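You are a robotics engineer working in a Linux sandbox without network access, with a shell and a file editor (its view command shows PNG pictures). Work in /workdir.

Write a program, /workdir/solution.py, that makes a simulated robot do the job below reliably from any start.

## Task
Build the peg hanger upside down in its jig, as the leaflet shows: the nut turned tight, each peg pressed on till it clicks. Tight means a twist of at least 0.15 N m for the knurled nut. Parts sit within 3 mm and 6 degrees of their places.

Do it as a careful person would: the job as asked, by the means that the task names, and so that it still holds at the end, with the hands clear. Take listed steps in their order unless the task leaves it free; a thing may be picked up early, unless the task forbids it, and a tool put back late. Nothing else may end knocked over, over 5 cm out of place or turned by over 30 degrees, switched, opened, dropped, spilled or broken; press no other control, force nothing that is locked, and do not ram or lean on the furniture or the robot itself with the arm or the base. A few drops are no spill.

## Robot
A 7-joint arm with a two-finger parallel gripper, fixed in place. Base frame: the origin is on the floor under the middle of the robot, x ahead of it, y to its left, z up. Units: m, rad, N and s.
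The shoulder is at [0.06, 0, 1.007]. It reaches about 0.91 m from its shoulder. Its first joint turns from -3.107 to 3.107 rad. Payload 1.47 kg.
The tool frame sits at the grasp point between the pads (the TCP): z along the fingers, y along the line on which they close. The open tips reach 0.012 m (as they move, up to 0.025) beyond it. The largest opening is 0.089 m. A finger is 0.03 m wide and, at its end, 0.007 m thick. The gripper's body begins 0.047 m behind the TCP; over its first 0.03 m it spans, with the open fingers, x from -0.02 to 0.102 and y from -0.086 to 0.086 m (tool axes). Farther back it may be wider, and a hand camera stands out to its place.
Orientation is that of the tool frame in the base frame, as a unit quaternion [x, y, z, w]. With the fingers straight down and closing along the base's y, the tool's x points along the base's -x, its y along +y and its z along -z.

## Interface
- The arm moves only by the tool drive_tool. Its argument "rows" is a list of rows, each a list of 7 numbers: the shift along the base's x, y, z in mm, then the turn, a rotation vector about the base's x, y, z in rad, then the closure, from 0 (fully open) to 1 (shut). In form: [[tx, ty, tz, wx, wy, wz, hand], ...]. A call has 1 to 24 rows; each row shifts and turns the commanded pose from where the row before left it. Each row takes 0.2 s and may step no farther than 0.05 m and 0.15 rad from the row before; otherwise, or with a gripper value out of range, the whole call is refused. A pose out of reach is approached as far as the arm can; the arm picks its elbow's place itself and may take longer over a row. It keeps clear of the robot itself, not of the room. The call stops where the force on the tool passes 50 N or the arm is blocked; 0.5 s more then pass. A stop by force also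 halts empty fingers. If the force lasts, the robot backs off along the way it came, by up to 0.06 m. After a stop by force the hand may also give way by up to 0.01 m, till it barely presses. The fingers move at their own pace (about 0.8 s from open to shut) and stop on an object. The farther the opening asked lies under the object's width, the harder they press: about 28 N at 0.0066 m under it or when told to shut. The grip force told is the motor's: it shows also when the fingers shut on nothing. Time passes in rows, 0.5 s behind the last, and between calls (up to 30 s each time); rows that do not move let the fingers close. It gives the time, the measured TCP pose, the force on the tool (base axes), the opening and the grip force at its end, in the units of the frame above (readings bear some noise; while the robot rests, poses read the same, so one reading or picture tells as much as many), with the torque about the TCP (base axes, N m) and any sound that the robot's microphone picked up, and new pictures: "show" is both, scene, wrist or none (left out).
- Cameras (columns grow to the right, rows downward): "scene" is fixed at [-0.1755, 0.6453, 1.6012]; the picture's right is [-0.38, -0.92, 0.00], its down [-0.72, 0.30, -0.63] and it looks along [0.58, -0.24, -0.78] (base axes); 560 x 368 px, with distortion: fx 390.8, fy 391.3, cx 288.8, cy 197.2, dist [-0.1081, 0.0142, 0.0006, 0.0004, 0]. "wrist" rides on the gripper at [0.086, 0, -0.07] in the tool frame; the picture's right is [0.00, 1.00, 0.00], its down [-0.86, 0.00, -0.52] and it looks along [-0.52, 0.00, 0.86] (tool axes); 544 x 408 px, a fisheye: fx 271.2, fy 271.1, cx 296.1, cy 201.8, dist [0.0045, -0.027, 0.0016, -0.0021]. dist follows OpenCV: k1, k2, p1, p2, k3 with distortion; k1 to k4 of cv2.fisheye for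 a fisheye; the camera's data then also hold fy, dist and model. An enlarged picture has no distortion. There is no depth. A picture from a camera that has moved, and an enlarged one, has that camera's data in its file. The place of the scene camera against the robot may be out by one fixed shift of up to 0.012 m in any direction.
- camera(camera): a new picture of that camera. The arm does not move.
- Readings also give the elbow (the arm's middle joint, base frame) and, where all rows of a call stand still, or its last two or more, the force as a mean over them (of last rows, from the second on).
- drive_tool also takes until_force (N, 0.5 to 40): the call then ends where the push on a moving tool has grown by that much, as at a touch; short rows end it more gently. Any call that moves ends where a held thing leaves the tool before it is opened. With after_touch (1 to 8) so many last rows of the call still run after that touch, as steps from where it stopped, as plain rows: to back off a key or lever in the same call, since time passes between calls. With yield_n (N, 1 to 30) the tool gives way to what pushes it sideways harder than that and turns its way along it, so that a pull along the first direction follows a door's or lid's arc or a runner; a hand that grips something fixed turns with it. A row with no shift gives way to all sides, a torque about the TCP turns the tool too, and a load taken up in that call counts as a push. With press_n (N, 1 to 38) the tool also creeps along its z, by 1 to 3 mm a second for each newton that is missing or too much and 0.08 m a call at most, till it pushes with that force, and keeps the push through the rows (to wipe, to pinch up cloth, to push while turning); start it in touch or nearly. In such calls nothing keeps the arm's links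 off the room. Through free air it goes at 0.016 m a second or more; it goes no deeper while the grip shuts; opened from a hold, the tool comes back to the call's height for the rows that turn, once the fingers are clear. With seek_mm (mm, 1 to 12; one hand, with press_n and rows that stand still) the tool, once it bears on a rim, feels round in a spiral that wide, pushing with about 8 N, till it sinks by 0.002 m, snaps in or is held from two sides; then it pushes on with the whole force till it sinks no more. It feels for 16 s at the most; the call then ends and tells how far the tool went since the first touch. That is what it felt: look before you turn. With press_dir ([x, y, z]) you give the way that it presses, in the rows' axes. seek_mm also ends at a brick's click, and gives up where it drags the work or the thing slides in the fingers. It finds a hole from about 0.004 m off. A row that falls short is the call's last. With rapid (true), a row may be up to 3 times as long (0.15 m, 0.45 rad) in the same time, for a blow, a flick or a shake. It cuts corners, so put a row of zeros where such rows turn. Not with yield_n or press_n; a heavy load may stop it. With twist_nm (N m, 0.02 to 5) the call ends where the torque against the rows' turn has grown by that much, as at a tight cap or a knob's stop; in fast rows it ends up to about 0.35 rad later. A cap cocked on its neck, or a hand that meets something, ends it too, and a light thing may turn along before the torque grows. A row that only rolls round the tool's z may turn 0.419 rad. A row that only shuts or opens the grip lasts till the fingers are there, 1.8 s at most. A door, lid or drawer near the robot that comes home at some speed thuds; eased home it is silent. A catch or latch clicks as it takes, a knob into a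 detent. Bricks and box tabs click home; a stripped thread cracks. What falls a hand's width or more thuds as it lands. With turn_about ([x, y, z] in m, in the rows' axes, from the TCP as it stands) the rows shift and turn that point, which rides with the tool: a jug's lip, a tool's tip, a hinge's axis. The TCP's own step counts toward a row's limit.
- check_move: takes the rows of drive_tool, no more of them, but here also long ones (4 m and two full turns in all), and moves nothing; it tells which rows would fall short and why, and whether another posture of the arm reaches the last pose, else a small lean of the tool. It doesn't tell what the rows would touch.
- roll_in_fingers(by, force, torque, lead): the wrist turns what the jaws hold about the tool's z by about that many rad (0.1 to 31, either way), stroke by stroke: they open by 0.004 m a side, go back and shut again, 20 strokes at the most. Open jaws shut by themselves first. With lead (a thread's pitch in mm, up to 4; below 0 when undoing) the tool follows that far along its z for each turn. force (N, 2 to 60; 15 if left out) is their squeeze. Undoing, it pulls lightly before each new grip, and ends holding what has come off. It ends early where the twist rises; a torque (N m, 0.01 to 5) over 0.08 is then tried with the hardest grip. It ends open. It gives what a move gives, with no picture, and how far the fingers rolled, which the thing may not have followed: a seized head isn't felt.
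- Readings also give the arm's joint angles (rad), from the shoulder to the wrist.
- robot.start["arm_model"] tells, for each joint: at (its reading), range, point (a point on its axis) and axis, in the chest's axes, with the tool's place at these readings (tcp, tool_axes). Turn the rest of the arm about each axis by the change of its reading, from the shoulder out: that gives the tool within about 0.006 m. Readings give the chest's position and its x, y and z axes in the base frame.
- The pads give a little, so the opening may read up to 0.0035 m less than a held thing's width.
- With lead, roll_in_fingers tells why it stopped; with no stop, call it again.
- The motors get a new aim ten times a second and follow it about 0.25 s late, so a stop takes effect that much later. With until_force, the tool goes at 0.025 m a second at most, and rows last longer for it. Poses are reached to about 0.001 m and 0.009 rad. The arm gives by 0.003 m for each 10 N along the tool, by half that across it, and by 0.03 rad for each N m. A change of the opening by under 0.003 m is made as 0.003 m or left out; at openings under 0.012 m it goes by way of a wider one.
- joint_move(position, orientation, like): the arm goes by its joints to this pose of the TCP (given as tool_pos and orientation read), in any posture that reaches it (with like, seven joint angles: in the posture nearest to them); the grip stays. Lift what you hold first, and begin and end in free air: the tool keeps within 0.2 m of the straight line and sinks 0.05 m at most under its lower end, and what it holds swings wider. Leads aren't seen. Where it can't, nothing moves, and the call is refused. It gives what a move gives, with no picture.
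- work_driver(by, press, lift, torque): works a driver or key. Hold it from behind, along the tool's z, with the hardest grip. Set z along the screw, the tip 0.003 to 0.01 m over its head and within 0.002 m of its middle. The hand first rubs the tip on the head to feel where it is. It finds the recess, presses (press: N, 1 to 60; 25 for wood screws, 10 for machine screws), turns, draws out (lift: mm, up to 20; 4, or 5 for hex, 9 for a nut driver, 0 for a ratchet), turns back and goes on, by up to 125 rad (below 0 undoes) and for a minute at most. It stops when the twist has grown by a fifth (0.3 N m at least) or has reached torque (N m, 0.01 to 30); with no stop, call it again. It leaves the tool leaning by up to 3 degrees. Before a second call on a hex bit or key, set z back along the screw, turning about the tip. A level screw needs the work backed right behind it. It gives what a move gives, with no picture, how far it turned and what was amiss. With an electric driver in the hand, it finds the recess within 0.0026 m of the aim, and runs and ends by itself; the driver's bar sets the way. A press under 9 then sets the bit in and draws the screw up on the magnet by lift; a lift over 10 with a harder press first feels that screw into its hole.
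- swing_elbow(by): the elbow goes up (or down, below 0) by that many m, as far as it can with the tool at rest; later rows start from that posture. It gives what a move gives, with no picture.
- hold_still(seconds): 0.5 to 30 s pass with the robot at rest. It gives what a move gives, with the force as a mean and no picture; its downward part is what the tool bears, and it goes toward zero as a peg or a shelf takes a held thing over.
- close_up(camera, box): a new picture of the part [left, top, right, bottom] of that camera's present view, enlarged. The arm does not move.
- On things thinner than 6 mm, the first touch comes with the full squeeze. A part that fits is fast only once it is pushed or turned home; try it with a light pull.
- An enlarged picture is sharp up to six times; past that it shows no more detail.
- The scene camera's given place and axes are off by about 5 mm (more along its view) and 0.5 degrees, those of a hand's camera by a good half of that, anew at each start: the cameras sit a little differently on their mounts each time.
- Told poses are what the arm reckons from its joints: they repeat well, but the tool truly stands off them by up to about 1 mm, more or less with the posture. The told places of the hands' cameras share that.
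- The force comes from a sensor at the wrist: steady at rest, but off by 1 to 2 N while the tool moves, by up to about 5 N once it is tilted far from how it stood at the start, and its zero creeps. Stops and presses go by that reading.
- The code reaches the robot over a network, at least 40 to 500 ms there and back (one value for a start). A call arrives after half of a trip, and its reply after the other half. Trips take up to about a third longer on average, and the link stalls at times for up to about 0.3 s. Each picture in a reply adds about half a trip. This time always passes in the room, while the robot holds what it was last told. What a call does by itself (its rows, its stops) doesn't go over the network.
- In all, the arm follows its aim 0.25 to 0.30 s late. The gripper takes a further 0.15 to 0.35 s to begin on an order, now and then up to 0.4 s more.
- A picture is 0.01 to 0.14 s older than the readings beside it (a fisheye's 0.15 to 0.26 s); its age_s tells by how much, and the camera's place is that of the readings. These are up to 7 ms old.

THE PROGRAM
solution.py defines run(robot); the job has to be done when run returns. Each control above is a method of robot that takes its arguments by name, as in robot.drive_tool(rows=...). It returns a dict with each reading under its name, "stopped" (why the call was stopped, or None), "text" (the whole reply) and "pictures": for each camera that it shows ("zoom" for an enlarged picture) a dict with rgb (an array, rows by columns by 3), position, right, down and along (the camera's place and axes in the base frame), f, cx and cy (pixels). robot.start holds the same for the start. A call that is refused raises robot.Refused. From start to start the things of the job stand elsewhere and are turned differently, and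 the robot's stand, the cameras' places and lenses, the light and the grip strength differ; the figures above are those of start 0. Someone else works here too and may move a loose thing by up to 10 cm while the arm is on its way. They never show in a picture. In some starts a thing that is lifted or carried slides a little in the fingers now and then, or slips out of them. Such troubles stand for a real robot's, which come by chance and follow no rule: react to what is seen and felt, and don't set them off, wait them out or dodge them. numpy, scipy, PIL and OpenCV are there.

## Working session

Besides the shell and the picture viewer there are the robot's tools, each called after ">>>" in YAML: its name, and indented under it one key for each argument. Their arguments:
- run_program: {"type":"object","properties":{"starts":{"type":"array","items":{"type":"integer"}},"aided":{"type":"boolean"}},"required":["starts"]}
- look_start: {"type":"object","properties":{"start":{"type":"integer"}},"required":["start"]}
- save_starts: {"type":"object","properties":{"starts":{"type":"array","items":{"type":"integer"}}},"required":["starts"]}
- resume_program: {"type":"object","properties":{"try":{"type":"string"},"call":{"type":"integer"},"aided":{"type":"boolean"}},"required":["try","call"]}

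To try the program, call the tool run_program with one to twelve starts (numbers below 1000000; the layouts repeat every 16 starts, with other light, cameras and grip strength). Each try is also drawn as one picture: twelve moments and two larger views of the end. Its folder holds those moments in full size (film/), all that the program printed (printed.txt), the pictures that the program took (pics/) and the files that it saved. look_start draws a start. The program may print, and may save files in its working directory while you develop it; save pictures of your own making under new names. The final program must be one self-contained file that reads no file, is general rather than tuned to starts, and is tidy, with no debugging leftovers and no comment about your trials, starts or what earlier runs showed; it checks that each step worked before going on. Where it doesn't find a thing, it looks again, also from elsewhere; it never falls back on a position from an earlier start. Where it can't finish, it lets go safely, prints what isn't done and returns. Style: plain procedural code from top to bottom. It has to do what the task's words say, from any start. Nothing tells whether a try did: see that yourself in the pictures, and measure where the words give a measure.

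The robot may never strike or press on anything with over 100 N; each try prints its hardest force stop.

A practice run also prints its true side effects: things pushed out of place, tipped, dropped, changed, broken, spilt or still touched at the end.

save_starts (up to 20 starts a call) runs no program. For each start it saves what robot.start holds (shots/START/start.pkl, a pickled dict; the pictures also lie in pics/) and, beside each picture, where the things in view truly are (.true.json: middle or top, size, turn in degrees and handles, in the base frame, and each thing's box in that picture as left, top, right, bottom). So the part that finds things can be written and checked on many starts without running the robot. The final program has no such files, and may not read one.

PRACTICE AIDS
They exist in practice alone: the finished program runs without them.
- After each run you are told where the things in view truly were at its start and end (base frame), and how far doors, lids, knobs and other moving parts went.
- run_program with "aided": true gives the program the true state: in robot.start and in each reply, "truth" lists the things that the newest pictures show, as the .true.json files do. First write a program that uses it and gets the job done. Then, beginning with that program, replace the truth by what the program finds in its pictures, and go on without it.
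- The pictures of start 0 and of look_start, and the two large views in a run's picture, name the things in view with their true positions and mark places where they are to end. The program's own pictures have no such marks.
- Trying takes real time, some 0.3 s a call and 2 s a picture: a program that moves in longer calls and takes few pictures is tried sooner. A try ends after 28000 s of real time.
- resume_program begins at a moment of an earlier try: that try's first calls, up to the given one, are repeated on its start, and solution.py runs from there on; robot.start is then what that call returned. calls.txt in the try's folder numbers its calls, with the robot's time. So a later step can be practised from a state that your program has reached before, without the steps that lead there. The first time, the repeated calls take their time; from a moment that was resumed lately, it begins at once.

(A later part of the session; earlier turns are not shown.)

View /workdir/pics/a.png

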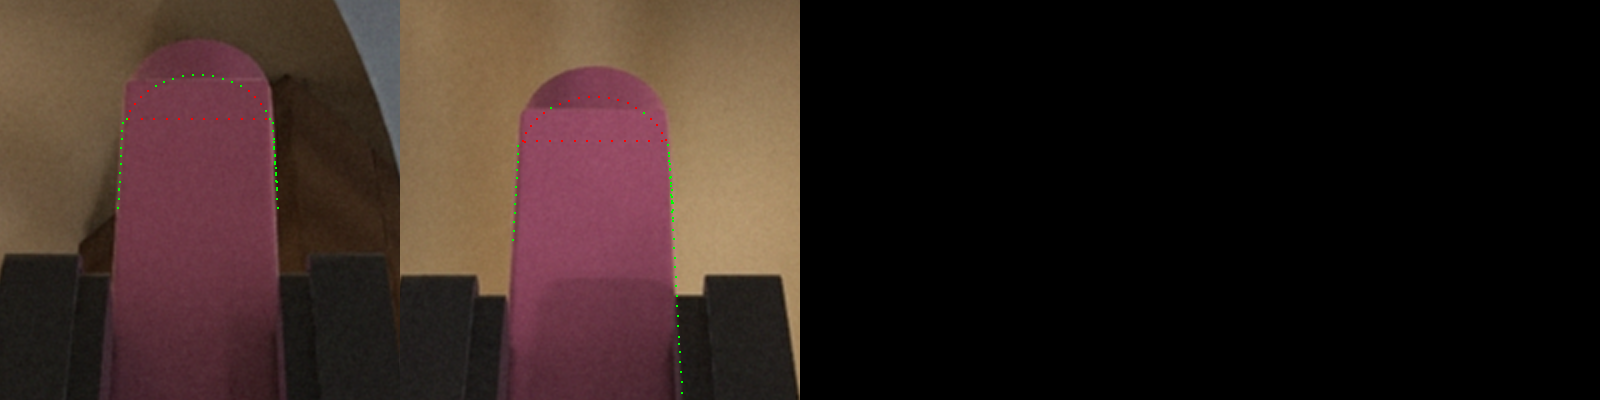

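```bash
cd /workdir && wc -l dev/*.py && cat dev/build.sh && cat dev/p1_geom.py dev/p0_dbg.py
```

```text
   33 dev/col.py
   34 dev/dims.py
   88 dev/fw.py
   43 dev/lib0.py
  104 dev/measure.py
   11 dev/mont.py
   24 dev/ortho.py
   30 dev/p0_dbg.py
  258 dev/p1_geom.py
  273 dev/p2_see.py
  103 dev/p3_move.py
  398 dev/p4_job.py
   52 dev/rv.py
    8 dev/t_board.py
   13 dev/t_det.py
   18 dev/t_s.py
 1490 total
#!/bin/bash
# build.sh [final]
cd /workdir
if [ "$1" = final ]; then cat dev/p1_geom.py dev/p2_see.py dev/p3_move.py dev/p4_job.py | grep -v '#DBG' > solution.py
else cat dev/p1_geom.py dev/p0_dbg.py dev/p2_see.py dev/p3_move.py dev/p4_job.py > solution.py; fi
python3 -m py_compile solution.py && wc -l solution.py
"""Build the peg hanger upside down in its jig: hub, eight arms, clamp disc, nut, eight pegs.

Parts are found by colour and then measured by fitting their edges to enlarged wrist pictures.
Lengths are in mm, angles in rad, and a pose is a 4 x 4 matrix.
"""
from types import SimpleNamespace

import cv2
import numpy as np
from numpy.linalg import inv, norm
from scipy.optimize import least_squares
from scipy.spatial.transform import Rotation

# The robot.
SHOULDER = np.array([60.0, 0.0, 1007.0])
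FULL_OPENING = 89.0
TIP = 25.0                      # nearly shut fingers end this far beyond the TCP
LENS = np.array([86.0, 0.0, -70.0])
OPPONENTS = np.float32([[1 / 3, 1, 1], [1 / 3, 0, -2], [1 / 3, -1, 1]])     # from red, green and blue

# The kit. A part's origin lies under it; the hook's is on its flange and an arm's under its eye.
BOARD_SIZE = (730.0, 300.0)
LEAFLET_FOOT = 180.0            # beyond the board's middle
FLANGE_HEIGHT = 58.0            # over the board
STEM_TOP = 45.0                 # over the flange
RING_RADII = (109.0, 138.0)
PIN_RADIUS = 26.0
HUB_FLOOR = 4.1
ARM_LENGTH = 99.1
ARM_HEIGHT = 13.5
ARM_SWEEP = np.radians(15.0)    # from a slot's direction to the line from eye to stud
THREAD_PITCH = 1.25
NUT_TORQUE = 0.22

S = SimpleNamespace()           # what is known of the robot and the work


class Setback(Exception):
    """A step went wrong and may be tried again."""


class GiveUp(Exception):
    """The job cannot be finished."""


# ---------------------------------------------------------------- poses

def pose(place=(0, 0, 0), turn=(0, 0, 0)):
    T = np.eye(4)
    T[:3, :3] = Rotation.from_rotvec(turn).as_matrix()
    T[:3, 3] = place
    return T


def level(place, yaw=0.0):
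    return pose(place, (0, 0, yaw))


def apply(T, points):
    return np.asarray(points, float) @ T[:3, :3].T + T[:3, 3]


def offset(T):
    return np.r_[T[:3, 3], Rotation.from_matrix(T[:3, :3]).as_rotvec()]


def raised(T, by):
    return pose((0, 0, by)) @ T


def wrap(angle, period=2 * np.pi):
    return (angle + period / 2) % period - period / 2


def yaw_of(T):
    return np.arctan2(T[1, 0], T[0, 0])


def tilt_of(T):
    return np.arccos(np.clip(T[2, 2], -1, 1))


def along(angle):
    return np.array([np.cos(angle), np.sin(angle), 0.0])


def hand_pose(place, heading, lean=(0, 0, 0)):
    """The fingers point down and the camera's side faces `heading`; then the hand leans."""
    return pose(place, lean) @ level((0, 0, 0), heading) @ np.diag([1.0, -1, -1, 1])


def hand_angles(T):
    """The heading and the lean of a hand pose."""
    axis = np.cross((0, 0, -1), T[:3, 2])
    lean = axis / (norm(axis) + 1e-12) * np.arccos(np.clip(-T[2, 2], -1, 1))
    return yaw_of(pose(turn=-lean) @ T), lean


def bearing(place):
    return np.arctan2(place[1] - SHOULDER[1], place[0] - SHOULDER[0])


def within_reach(T):
    """Whether the wrist of a hand at T leaves the elbow a little bent."""
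    to_wrist = apply(T, (0, 0, -247)) - SHOULDER
    axial = to_wrist @ T[:3, 2]
    return np.hypot(axial, norm(to_wrist - axial * T[:3, 2]) - 76) < 632


# ---------------------------------------------------------------- shapes

def lathe(profile, at=(0, 0), sides=24):
    """Rings of a turned solid from its (radius, height) profile."""
    a = np.arange(sides) * 2 * np.pi / sides
    return np.array([np.c_[at[0] + r * np.cos(a), at[1] + r * np.sin(a), np.full(sides, z)]
                     for r, z in profile])


def stack(levels):
    """Rings of a solid with rectangular sections (x from, x to, y from, y to, z), lowest first."""
    return np.array([[(x1, y0, z), (x1, y1, z), (x0, y1, z), (x0, y0, z)]
                     for x0, x1, y0, y1, z in levels], float)


def inside(quads, normals, points):
    ray = np.array([0.137, 0.291, 0.947])
    slope = normals @ ray
    quads, normals, slope = (x[np.abs(slope) > 1e-6] for x in (quads, normals, slope))
    hit = ((normals * quads[:, 0]).sum(1) - points @ normals.T) / slope > 0
    for k in range(4):
        side = np.cross(quads[:, (k + 1) % 4] - quads[:, k], ray) * np.sign(slope)[:, None]
        hit &= points @ side.T - (side * quads[:, k]).sum(1) <= 1e-9
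    return hit @ np.sign(slope) > 0.5


def shape(solids, spacing=1.0):
    """The faces of some solids, and points along the edges that lie on their outside."""
    faces, edges = [], []
    for V in solids:
        hollow = np.allclose(V[0], V[-1])
        if hollow:
            V = np.concatenate([V, V[1:2]])
        else:
            V = np.concatenate([[V[0] * 0 + V[0].mean(0)], V, [V[-1] * 0 + V[-1].mean(0)]])
        W = np.roll(V, -1, 1)
        q = np.stack([V[:-1], W[:-1], W[1:], V[1:]], 2)
        n = np.cross(q[:, :, 2] - q[:, :, 0], q[:, :, 3] - q[:, :, 1])
        n /= norm(n, axis=2, keepdims=True) + 1e-12
        faces.append((q[int(hollow):].reshape(-1, 4, 3), n[int(hollow):].reshape(-1, 3)))
        for edge in ((V[1:-1], W[1:-1], n[:-1], n[1:]), (V[:-1], V[1:], np.roll(n, 1, 1), n)):
            edges.append([x.reshape(-1, 3) for x in edge])
    quads, normals = map(np.concatenate, zip(*faces))
    a, b, n1, n2 = map(np.concatenate, zip(*edges))
    length = norm(b - a, axis=1)
    count = np.maximum(1, np.round(length / spacing)).astype(int)
    count *= (length > 0.2) & ((n1 * n2).sum(1) < 0.9999)
    e = np.repeat(np.arange(len(a)), count)
    share = np.concatenate([(np.arange(c) + 0.5) / c for c in count if c])
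    points = a[e] + share[:, None] * (b - a)[e]
    outer = ~(inside(quads, normals, points + 0.3 * n1[e] - 0.05 * n2[e])
              | inside(quads, normals, points + 0.3 * n2[e] - 0.05 * n1[e]))
    e = e[outer]
    return SimpleNamespace(quads=quads, normals=normals, points=points[outer], n1=n1[e], n2=n2[e],
                           tangents=(b - a)[e] / length[e, None])


def arm_line(x):
    """The middle of an arm's top at these distances along the line from eye to stud."""
    s = np.asarray(x, float) / ARM_LENGTH
    bow = s * (1 - s) * np.polyval([5.5, -4.4, 3.9, 38.7], 2 * s - 1)
    return np.stack([s * ARM_LENGTH, -bow, 0 * s + ARM_HEIGHT], -1)


def hook_solids():
    return [lathe([(20.1, -0.5), (20.1, 0)], sides=48),
            stack([(-5, 5, -5, 5, -0.2), (-5, 5, -5, 5, 20.1), (-3.5, 3.5, -3.5, 3.5, 21.6)]),
            lathe([(4, 20), (4, 42.4), (3, 44.8)])]


def hub_solids():
    boss = lathe([(1, 0.1), (13.05, 0.1), (13.05, 32.5), (1, 32.5), (1, 0.1)], sides=32)
    bore = boss[[0, 3, 4], :, :2]
    boss[[0, 3, 4], :, :2] = bore * 5.3 / np.abs(bore).max(2, keepdims=True)
    wall = []
    for z, gap, inner in ((1, 4.25, 34.4), (11.3, 4.25, 34.4), (13, 5.55, 34.9)):
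        end = np.pi / 8 - np.arcsin(gap / 42.0)
        y = (inner * np.sin(np.pi / 8) - gap) / np.cos(np.pi / 8)
        wall.append([42.0 * along(a) + (0, 0, z) for a in np.linspace(-end, end, 7)]
                    + [(inner, y, z), (inner, -y, z)])
    solids = [lathe([(12, 0), (42.0, 0), (42.0, 3.45), (12, 3.45), (12, 0)], sides=64), boss]
    for a in np.arange(8) * np.pi / 4:
        solids.append(lathe([(2.75, 1), (2.75, 14), (1.9, 15.2)], PIN_RADIUS * along(a), 16))
        solids.append(apply(level((0, 0, 0), a + np.pi / 8), wall))
    return solids


def arm_solids():
    x = np.linspace(4, ARM_LENGTH - 4, 24)
    side = np.cross((0, 0, 1), arm_line(x + 0.1) - arm_line(x - 0.1))
    side *= 4.0 / norm(side, axis=1, keepdims=True)
    top, drop = arm_line(x), (0, 0, ARM_HEIGHT)
    return [np.stack([top - side - drop, top + side - drop, top + side, top - side], 1),
            lathe([(2.9, 0), (7.5, 0), (7.5, 13.5), (2.9, 13.5), (2.9, 0)]),
            lathe([(7, 0), (7, 13.5), (2.8, 13.5), (2.8, 20.9), (1.95, 22)], (ARM_LENGTH, 0))]


def disc_solids():
    return [lathe([(13.25, 1.7), (42, 1.7), (42, 2.4), (17.5, 2.4), (17.5, 16.9), (13.25, 16.9),
                   (13.25, 1.7)], sides=48)]


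def nut_solids():
    knurl = lathe([(16.5, 0), (16.5, 12.6)], sides=32)
    knurl[:, 1::2, :2] *= 0.955
    return [knurl, lathe([(15.7, 1), (15.7, 13.2), (14.1, 15.6)], sides=32)]


def peg_solids():
    jaw = stack([(x0, x1, -5.97, 5.97, z) for x0, x1, z in (
        (8.55, 11.4, 14.2), (4.05, 8.7, 35.7), (0.2, 8.7, 36.2), (0.2, 8.1, 52.5), (0.2, 6.0, 67.3),
        (3.25, 3.35, 70.15))])
    return [jaw, jaw * (-1, -1, 1), lathe([(6.85, 0), (6.85, 8.3), (1.75, 10.7), (1.75, 35.7)])]


def finger_solids(opening):
    """A hull round the fingers and their links, in the tool's frame."""
    y = opening / 2
    tip = TIP + 1 - 13 * (opening / FULL_OPENING) ** 3
    solids = [stack([(-x, x, y - 0.8, y + out, -70), (-x, x, y - 0.8, y + out, tip - back)])
              for x, out, back in ((16.5, 8.5, 0), (16.5, 15, 11), (21, 30, 34))]
    return solids + [s * (-1, -1, 1) for s in solids] + [stack([(-20, 45, -70, 70, -90), (-20, 45, -70, 70, -45)])]


def circle(radius, z, count=12):
    return lathe([(radius, z)], sides=count)[0]


def make_kit():
    """Each part's shape, its colour, and points that show that colour (on) or do not (off)."""
    x = np.linspace(0, ARM_LENGTH, 12)
    beside = [arm_line(x) + (0, y, -5) for y in (-13, 13)]
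    ends = [(-16, 0, 8), (ARM_LENGTH + 16, 0, 8)] * 2
    table = {
        'hook': (hook_solids(), 'grey', circle(14, 0), circle(27, 0), np.pi / 2),
        'hub': (hub_solids(), 'grey', np.vstack([circle(36, 8), circle(20, 8)]), circle(49, 6), np.pi / 2),
        'arm': (arm_solids(), 'grey', arm_line(x), np.vstack(beside + [ends]), 2 * np.pi),
        'disc': (disc_solids(), 'teal', circle(37, 2), circle(47, 2), 0),
        'nut': (nut_solids(), 'grey', circle(11, 12), circle(23, 8), np.pi / 8),
        'peg': (peg_solids(), 'pink', np.vstack([circle(4, z, 4) for z in (4, 45, 56, 66)]),
                np.array([(0, 0, -14), (0, 0, 88)], float), np.pi)}
    kit = {}
    for kind, (solids, colour, on, off, period) in table.items():
        kit[kind] = shape(solids)
        vars(kit[kind]).update(colour=colour, on=on, off=off, period=period,
                               middle=(on.min(0) + on.max(0)) / 2)
    return kit


# ---- development aids
import os, time, pickle
np.set_printoptions(precision=2, suppress=True, linewidth=200)
DBG = SimpleNamespace(n=0, k=0, t0=time.time(), views=[], calls=0, quiet=False)
def dbg(*a):
    if DBG.quiet:
        if DBG.quiet == 2: print(*[round(float(x), 2) if isinstance(x, (float, np.floating)) else x for x in a])
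        return
    with open('log.txt', 'a') as f:
        print(f'[{S.reply["time_s"]:6.1f}|v{DBG.n}]' if hasattr(S, 'reply') else '', *[round(float(x), 2) if isinstance(x, (float, np.floating)) else x for x in a], flush=True, file=f)
def dbg_reply(r):
    extra = r['text'].split('chest axes')[1].split('\n', 1)[1:]
    if extra and 'as much as was asked' not in extra[0] or any(w in r['text'] for w in ('sound', 'click', 'thud', 'crack')):
        dbg('  REPLY', [l for l in r['text'].split('\n') if not l.startswith(('time_s', 'tool_pos', 'orientation', 'chest', 'joint', 'elbow'))])
    if r['elbow'][2] < 1.13: dbg('  LOW ELBOW', r['elbow'], r['joint angles'])
def dbg_view(view):
    DBG.n += 1; view.n = DBG.n
    os.makedirs('dbg', exist_ok=True)
    meta = {k: getattr(view, k) for k in ('f', 'centre', 'camera', 'dist', 'tool', 'told', 'n')}
    meta.update(opening=S.opening, time=S.reply['time_s'], state={k: v for k, v in vars(S).items() if k not in ('robot', 'kit', 'reply')})
    pickle.dump(meta, open(f'dbg/v{DBG.n:03d}.pkl', 'wb'))
def dbg_fit(view, kind, guess, T, share, points, clear, gaps, others):
    if DBG.quiet or not hasattr(view, 'n'): return
    with open('dbg/fits.pkl', 'ab') as f:
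        pickle.dump(dict(n=view.n, kind=kind, guess=guess, T=T, share=share, uv=pixels(view, apply(T, points)).astype(np.float32), ok=(clear > .3) & (np.abs(gaps) < .35)), f)
def dbg_trouble():
    try: S.robot.camera(camera='wrist')
    except Exception as e: print(e)
```

```bash
cd /workdir && cat dev/p2_see.py
```

```text
# ---------------------------------------------------------------- pictures

def camera_pose(picture):
    T = np.eye(4)
    T[:3] = np.c_[picture['right'], picture['down'], picture['along'], 1000 * picture['position']]
    return T


def view_of(picture):
    """A picture with its camera. `image` holds brightness, redness and pinkness, all logarithmic."""
    rgb = cv2.GaussianBlur(picture['rgb'].astype(np.float32), (0, 0), 0.9) + 12
    return SimpleNamespace(rgb=rgb, image=np.log(rgb) @ OPPONENTS, f=picture['f'], camera=camera_pose(picture),
                           centre=np.array([picture['cx'], picture['cy']]), dist=picture.get('dist', (0, 0)),
                           slopes=None)


def photograph(place, radius):
    """An enlarged wrist picture of all within `radius` of a place."""
    lens = S.robot.start['pictures']['wrist']
    x, y, z = apply(inv(S.tool @ S.mount @ S.lens), place)
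    off = np.hypot(x, y) + 1e-9
    middle = np.array([x, y]) / off * np.arctan2(off, z) * lens['f'] + (lens['cx'], lens['cy'])
    half = max(lens['f'] * np.arctan(radius / np.hypot(off, z)), 40)
    size = np.array(lens['rgb'].shape[1::-1])
    middle = np.clip(middle, 20, size - 20)
    box = np.r_[np.maximum(middle - half, 0), np.minimum(middle + half, size)]
    view = view_of(S.robot.close_up(camera='wrist', box=[int(v) for v in box])['pictures']['zoom'])
    view.tool, view.told = S.tool, inv(S.tool) @ view.camera
    view.camera = view.tool @ S.mount @ view.told
    view.fingers = (shape(finger_solids(S.opening), 50), view.tool)
    dbg_view(view)  #DBG
    return view


def pixels(view, points):
    C = apply(inv(view.camera), points)
    xy = C[..., :2] / np.maximum(C[..., 2:], 1)
    r2 = np.minimum((xy ** 2).sum(-1, keepdims=True), 4)
    return view.centre + view.f * xy * (1 + view.dist[0] * r2 + view.dist[1] * r2 ** 2)


def sample(image, uv, outside=0.0):
    flat = uv.reshape(-1, 2).astype(np.float32)
    rows = np.resize(flat, (len(flat) // 1000 + 1, 1000, 2))
    values = cv2.remap(image, rows, None, cv2.INTER_LINEAR, borderValue=outside)
    return values.reshape(-1, *image.shape[2:])[:len(flat)].reshape(uv.shape[:-1] + image.shape[2:])


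def colour_mask(view, colour):
    """How much each pixel shows a colour, judged against the wood in the same picture."""
    bright, red, pink = cv2.GaussianBlur(view.image, (0, 0), 1).transpose(2, 0, 1)
    wooden = (red > 0.22) & (red < 1.0) & (np.abs(pink + 0.15) < 0.2)
    wood = np.median(red[wooden]) if wooden.mean() > 0.03 else 0.55
    margin = {'wood': np.minimum(0.25 - np.abs(red - wood), 0.2 - np.abs(pink + 0.15)),
              'grey': np.minimum(np.minimum(wood - 0.3 - red, red + 0.6), 2 * (0.2 - np.abs(pink))),
              'teal': wood - 1.05 - red,
              'pink': pink - 0.3}[colour]
    return np.clip(0.5 + margin / 0.15, 0, 1).astype(np.float32)


# ---------------------------------------------------------------- fitting shapes to pictures

def hidden(model, T, eye, points):
    """Which points the model at T hides from the eye."""
    eye, points = apply(inv(T), eye), apply(inv(T), points)
    quads, rays = model.quads - eye, points - eye
    height = (model.normals * quads[:, 0]).sum(1)
    quads, normals, height = quads[height < 0], model.normals[height < 0], height[height < 0]
    hit = rays @ normals.T * (1 - 0.8 / norm(rays, axis=1))[:, None] < height
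    for k in range(4):
        hit &= rays @ np.cross(quads[:, k], quads[:, (k + 1) % 4]).T <= 1e-9
    return hit.any(1)


def outline(view, model, T, others):
    """The model's edge points that the camera should see, and their directions in the picture."""
    eye = view.camera[:3, 3]
    rays = model.points - apply(inv(T), eye)
    front1, front2 = (rays * model.n1).sum(1) < 0, (rays * model.n2).sum(1) < 0
    crease = (model.n1 * model.n2).sum(1) < 0.82
    uv = pixels(view, apply(T, model.points))
    framed = (uv > 4).all(1) & (uv < np.array(view.image.shape[1::-1]) - 5).all(1)
    k = np.flatnonzero(framed & ((front1 != front2) | (crease & front1)))
    for other, at in [view.fingers, (model, T), *others]:
        k = k[~hidden(other, at, eye, apply(T, model.points[k]))]
    way = pixels(view, apply(T, model.points[k] + 0.1 * model.tangents[k])) - uv[k]
    return model.points[k], way / (norm(way, axis=1, keepdims=True) + 1e-9)


def match_edges(view, T, points, way, reach):
    """Search `reach` mm across each edge. Gives the planes of sight through what was found
    (normals in the camera's frame), how far off that lay, and how clear it was."""
    world = apply(T, points)
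    uv, across = pixels(view, world), way[:, ::-1] * (1, -1)
    scale = apply(inv(view.camera), world)[:, 2] / view.f
    span = max(3, round(reach / np.median(scale)))
    steps = np.arange(-span - 2, span + 2.1, 0.5)
    line = uv[:, None] + steps[:, None] * across[:, None]
    line = np.clip(line, 2, np.array(view.image.shape[1::-1]) - 3)
    profile = sum(sample(view.rgb, line + t * way[:, None]) for t in (-2, 0, 2))
    profile = profile / profile.mean(1, keepdims=True) @ (OPPONENTS * (1, 1.5, 0.9))
    rise = norm(profile[:, 4:] - profile[:, :-4], axis=2)
    steps, mid = steps[3:-3], rise[:, 1:-1]
    merit = ((mid >= rise[:, :-2]) & (mid > rise[:, 2:])) * np.minimum(mid, 0.15) ** 0.7 \
        * (1 + 0.3 * np.minimum(mid, 1)) * np.exp(-0.5 * (steps / (0.6 * span)) ** 2)
    i, j = np.arange(len(uv)), merit.argmax(1)
    a, b, c = rise[i, j], rise[i, j + 1], rise[i, j + 2]
    shift = steps[j] + np.clip(0.25 * (a - c) / np.minimum(a - 2 * b + c, -1e-6), -0.5, 0.5)
    clear = np.clip((b - 0.02) / 0.08, 0, 1) * (merit.max(1) > 0)
    found = (uv + shift[:, None] * across - view.centre) / view.f
    return np.c_[across, -(across * found).sum(1)], shift * scale, clear


def snap(view, model, T, others, ranges, frame):
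    """The pose that lies best on the picture's edges, on a grid of shifts and turns in a frame's axes."""
    if view.slopes is None:
        gx, gy = (cv2.Sobel(view.image, cv2.CV_32F, *d, scale=1 / 8) * np.float32((1, 1.5, 0.9))
                  for d in ((1, 0), (0, 1)))
        view.slopes = [np.minimum(norm(gy * np.float32(np.cos(a)) - gx * np.float32(np.sin(a)), axis=2), 0.05)
                       for a in np.arange(8) * np.pi / 8]
    points, way = outline(view, model, T, others)
    if len(points) < 20:
        return T, -1.0
    thin = len(points) // 200 + 1
    points, way = apply(inv(frame) @ T, points[::thin]), way[::thin]
    lever = np.percentile(norm(points, axis=1), 80)
    spans = np.multiply(ranges, (1, 1, 1, lever, lever, lever))
    pitch = 0.7
    while np.prod(2 * np.ceil(spans / pitch) + 1) > 5000:
        pitch *= 1.1
    axes = [np.linspace(-r, r, 2 * int(n) + 1) for r, n in zip(ranges, np.ceil(spans / pitch))]
    grid = np.stack(np.meshgrid(*axes), -1).reshape(-1, 6)
    turns = Rotation.from_rotvec(grid[:, 3:]).as_matrix().transpose(0, 2, 1)
    blur = max(0.5, 0.5 * pitch * view.f / norm(apply(frame, points.mean(0)) - view.camera[:3, 3]))
    bins = np.round(np.arctan2(way[:, 1], way[:, 0]) / (np.pi / 8)).astype(int) % 8
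    score = 0
    for b in set(bins):
        contrast = cv2.GaussianBlur(view.slopes[b] - 0.7 * view.slopes[(b + 4) % 8], (0, 0), blur)
        score += sample(contrast, pixels(view, apply(frame, points[bins == b] @ turns + grid[:, None, :3]))).sum(1)
    best = grid[score.argmax()]
    return frame @ pose(best[:3], best[3:]) @ inv(frame) @ T, score.max() / len(points)


def fit(view, kind, guess, give, others=(), search=None, frame=None):
    """Fit a part to a picture. `give` says how far it may lie off the guess along and about the axes of
    `frame`, or its own. Gives the pose and the share of its visible edges that the picture bears out."""
    model = S.kit[kind]
    frame = guess @ pose(model.middle) if frame is None else frame
    T = guess if search is None else snap(view, model, guess, others, search, frame)[0]
    stiffness = np.diag(1 / np.square(give))
    share = 0.0
    for step, reach in enumerate((1.6, 1.2, 1.0, 0.8, 0.6, 0.6, 0.6)):
        if step in (0, 3):
            points, way = outline(view, model, T, others)
        if len(points) < 20:
            return T, 0.0
        planes, gaps, clear = match_edges(view, T, points, way, reach)
        grain = max(0.25, norm(middle_of(kind, T) - view.camera[:3, 3]) / view.f)
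        weights = clear / (1 + (gaps / max(0.35 * reach, grain)) ** 2) * 40 / len(points) / grain ** 2
        normals = planes @ (inv(view.camera) @ frame)[:3, :3]
        J = np.c_[normals, np.cross(apply(inv(frame) @ T, points), normals)]
        d = np.linalg.solve(J.T * weights @ J + stiffness,
                            J.T @ (weights * gaps) - stiffness @ offset(inv(frame) @ T @ inv(guess) @ frame))
        T = frame @ pose(d[:3], d[3:]) @ inv(frame) @ T
        share = np.mean(np.minimum(2 * clear, 1) * (np.abs(gaps) < 1.2 * grain))
    dbg_fit(view, kind, guess, T, share, points, clear, gaps, others)  #DBG
    return T, share


def colour_score(view, mask, model, poses):
    """How well a colour mask agrees with a part at each of these poses, from -1 to 1."""
    on, off = (sample(mask, pixels(view, p @ poses[:, :3, :3].transpose(0, 2, 1) + poses[:, None, :3, 3]),
                      outside).mean(1) for p, outside in ((model.on, 0.0), (model.off, 0.5)))
    return on - (0.25 if model.colour == 'pink' else 1) * off


def candidates(view, kind, centre, radius, z):
    """Poses near `centre` at which the colours suggest a part that stands at height z."""
    model = S.kit[kind]
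    mask = colour_mask(view, model.colour)
    axis = np.arange(-radius, radius + 1, max(2.0, radius / 90))
    places = np.stack(np.meshgrid(centre[0] + axis, centre[1] + axis, [z]), -1).reshape(-1, 3)
    yaws = np.arange(0, 2 * np.pi, 0.07) if kind == 'arm' else [0.0]
    poses = []
    for yaw in yaws:
        T = level((0, 0, 0), yaw) @ pose(-model.middle * (1, 1, 0))
        keep = places
        for point in model.on[[0, -1, len(model.on) // 2]]:
            keep = keep[sample(mask, pixels(view, keep + apply(T, point))) > 0.3] if len(keep) else keep
        poses.append(np.tile(T, (len(keep), 1, 1)))
        poses[-1][:, :3, 3] += keep
    poses = np.concatenate(poses)
    if not len(poses):
        return []
    scores = np.concatenate([colour_score(view, mask, model, p) for p in np.array_split(poses, len(poses) // 20000 + 1)])
    middles = poses[:, :3, :3] @ model.middle + poses[:, :3, 3]
    found = []
    while scores.max() > 0.55 and len(found) < 16:
        found.append(poses[scores.argmax()])
        scores[norm(middles - middles[scores.argmax()], axis=1) < 16] = 0
    return found


def standing_fit(view, kind, guess, slack, others=(), any_yaw=False):
    """Fit a part that stands upright within `slack` mm of the guess."""
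    model = S.kit[kind]
    turn = {'arm': slack / 45, 'peg': 0.15, 'disc': 0.0}.get(kind, 0.2)
    ranges = (slack, slack, 0, 0, 0, turn)
    yaws = np.arange(0, model.period, 2 * turn) if any_yaw and kind in ('hook', 'hub', 'peg') else [0.0]
    guess = max((snap(view, model, guess @ level((0, 0, 0), yaw), others, ranges, guess @ pose(model.middle))
                 for yaw in yaws),
                key=lambda result: result[1])[0]
    T, share = fit(view, kind, guess, (3, 3, 0.3, 0.002, 0.002, 0.1 if turn else 1e-3), others)
    if kind == 'hub' and any_yaw:
        T = max((T, T @ level((0, 0, 0), np.pi / 4)), key=lambda U: bore_match(view, U))
    return T, share


def bore_match(view, T):
    """How well the rim of a hub's square bore shows in a picture."""
    points, way = outline(view, S.kit['hub'], T, ())
    rim = (np.abs(points[:, :2]).max(1) < 6) & (points[:, 2] > 32)
    if not rim.any():
        return 0.0
    _, gaps, clear = match_edges(view, T, points[rim], way[rim], 0.6)
    return np.mean(clear * np.exp(-(gaps / 0.4) ** 2))


def shows_colour(view, kind, T):
    return colour_score(view, colour_mask(view, S.kit[kind].colour), S.kit[kind], T[None])[0]


def detect(view, kind, centre, radius, z):
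    """The parts of a kind that stand at height z within `radius` of a centre, the surest first."""
    fits = [standing_fit(view, kind, guess, 8 if kind == 'peg' else 5, any_yaw=True) for guess in candidates(view, kind, centre, radius, z)
            if apply(inv(S.board), middle_of(kind, guess))[1] < LEAFLET_FOOT]
    found, taken = [], np.full((1, 3), np.inf)
    for T, share in sorted(fits, key=lambda result: -result[1]):
        body = apply(T, S.kit[kind].on)
        dbg('      cand', kind, middle_of(kind, T), np.degrees(yaw_of(T)), share, shows_colour(view, kind, T))  #DBG
        if share > 0.6 and share + shows_colour(view, kind, T) > 1.45 and norm(body[:, None] - taken, axis=2).min() > 8:
            found.append(T)
            taken = np.vstack([taken, body])
    return found


def middle_of(kind, T):
    return apply(T, S.kit[kind].middle)


def board_in_scene(picture):
    """The level pose of the wooden board's middle, from the scene camera."""
    view = view_of(picture)
    wood = 2 * colour_mask(view, 'wood') - 1
    cell = 10
    axis = np.arange(-1200, 1201, cell)
    x, y = np.meshgrid(*[np.arange(-480, 481, cell)] * 2)
    ground = np.stack(np.meshgrid(axis, axis), -1)
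    near = norm(ground - SHOULDER[:2], axis=2) < 850
    best = (-np.inf, None)
    for z in SHOULDER[2] - np.arange(150, 400, 25):
        chart = sample(wood, pixels(view, np.dstack([ground, np.full(near.shape, z)])))
        for yaw in np.arange(0, np.pi, 0.05):
            out = np.maximum(np.abs(x * np.cos(yaw) + y * np.sin(yaw)) - BOARD_SIZE[0] / 2,
                             np.abs(y * np.cos(yaw) - x * np.sin(yaw)) - BOARD_SIZE[1] / 2)
            edge, beyond = (out < 0) & (out > -30), (out > 10) & (out < 50)
            kernel = edge / edge.sum() - beyond / beyond.sum()
            score = np.where(near, cv2.filter2D(chart, -1, kernel, borderType=cv2.BORDER_CONSTANT), -1)
            if score.max() > best[0]:
                best = (score.max(), level((*ground.reshape(-1, 2)[score.argmax()], z), yaw))
    return best[1]
```

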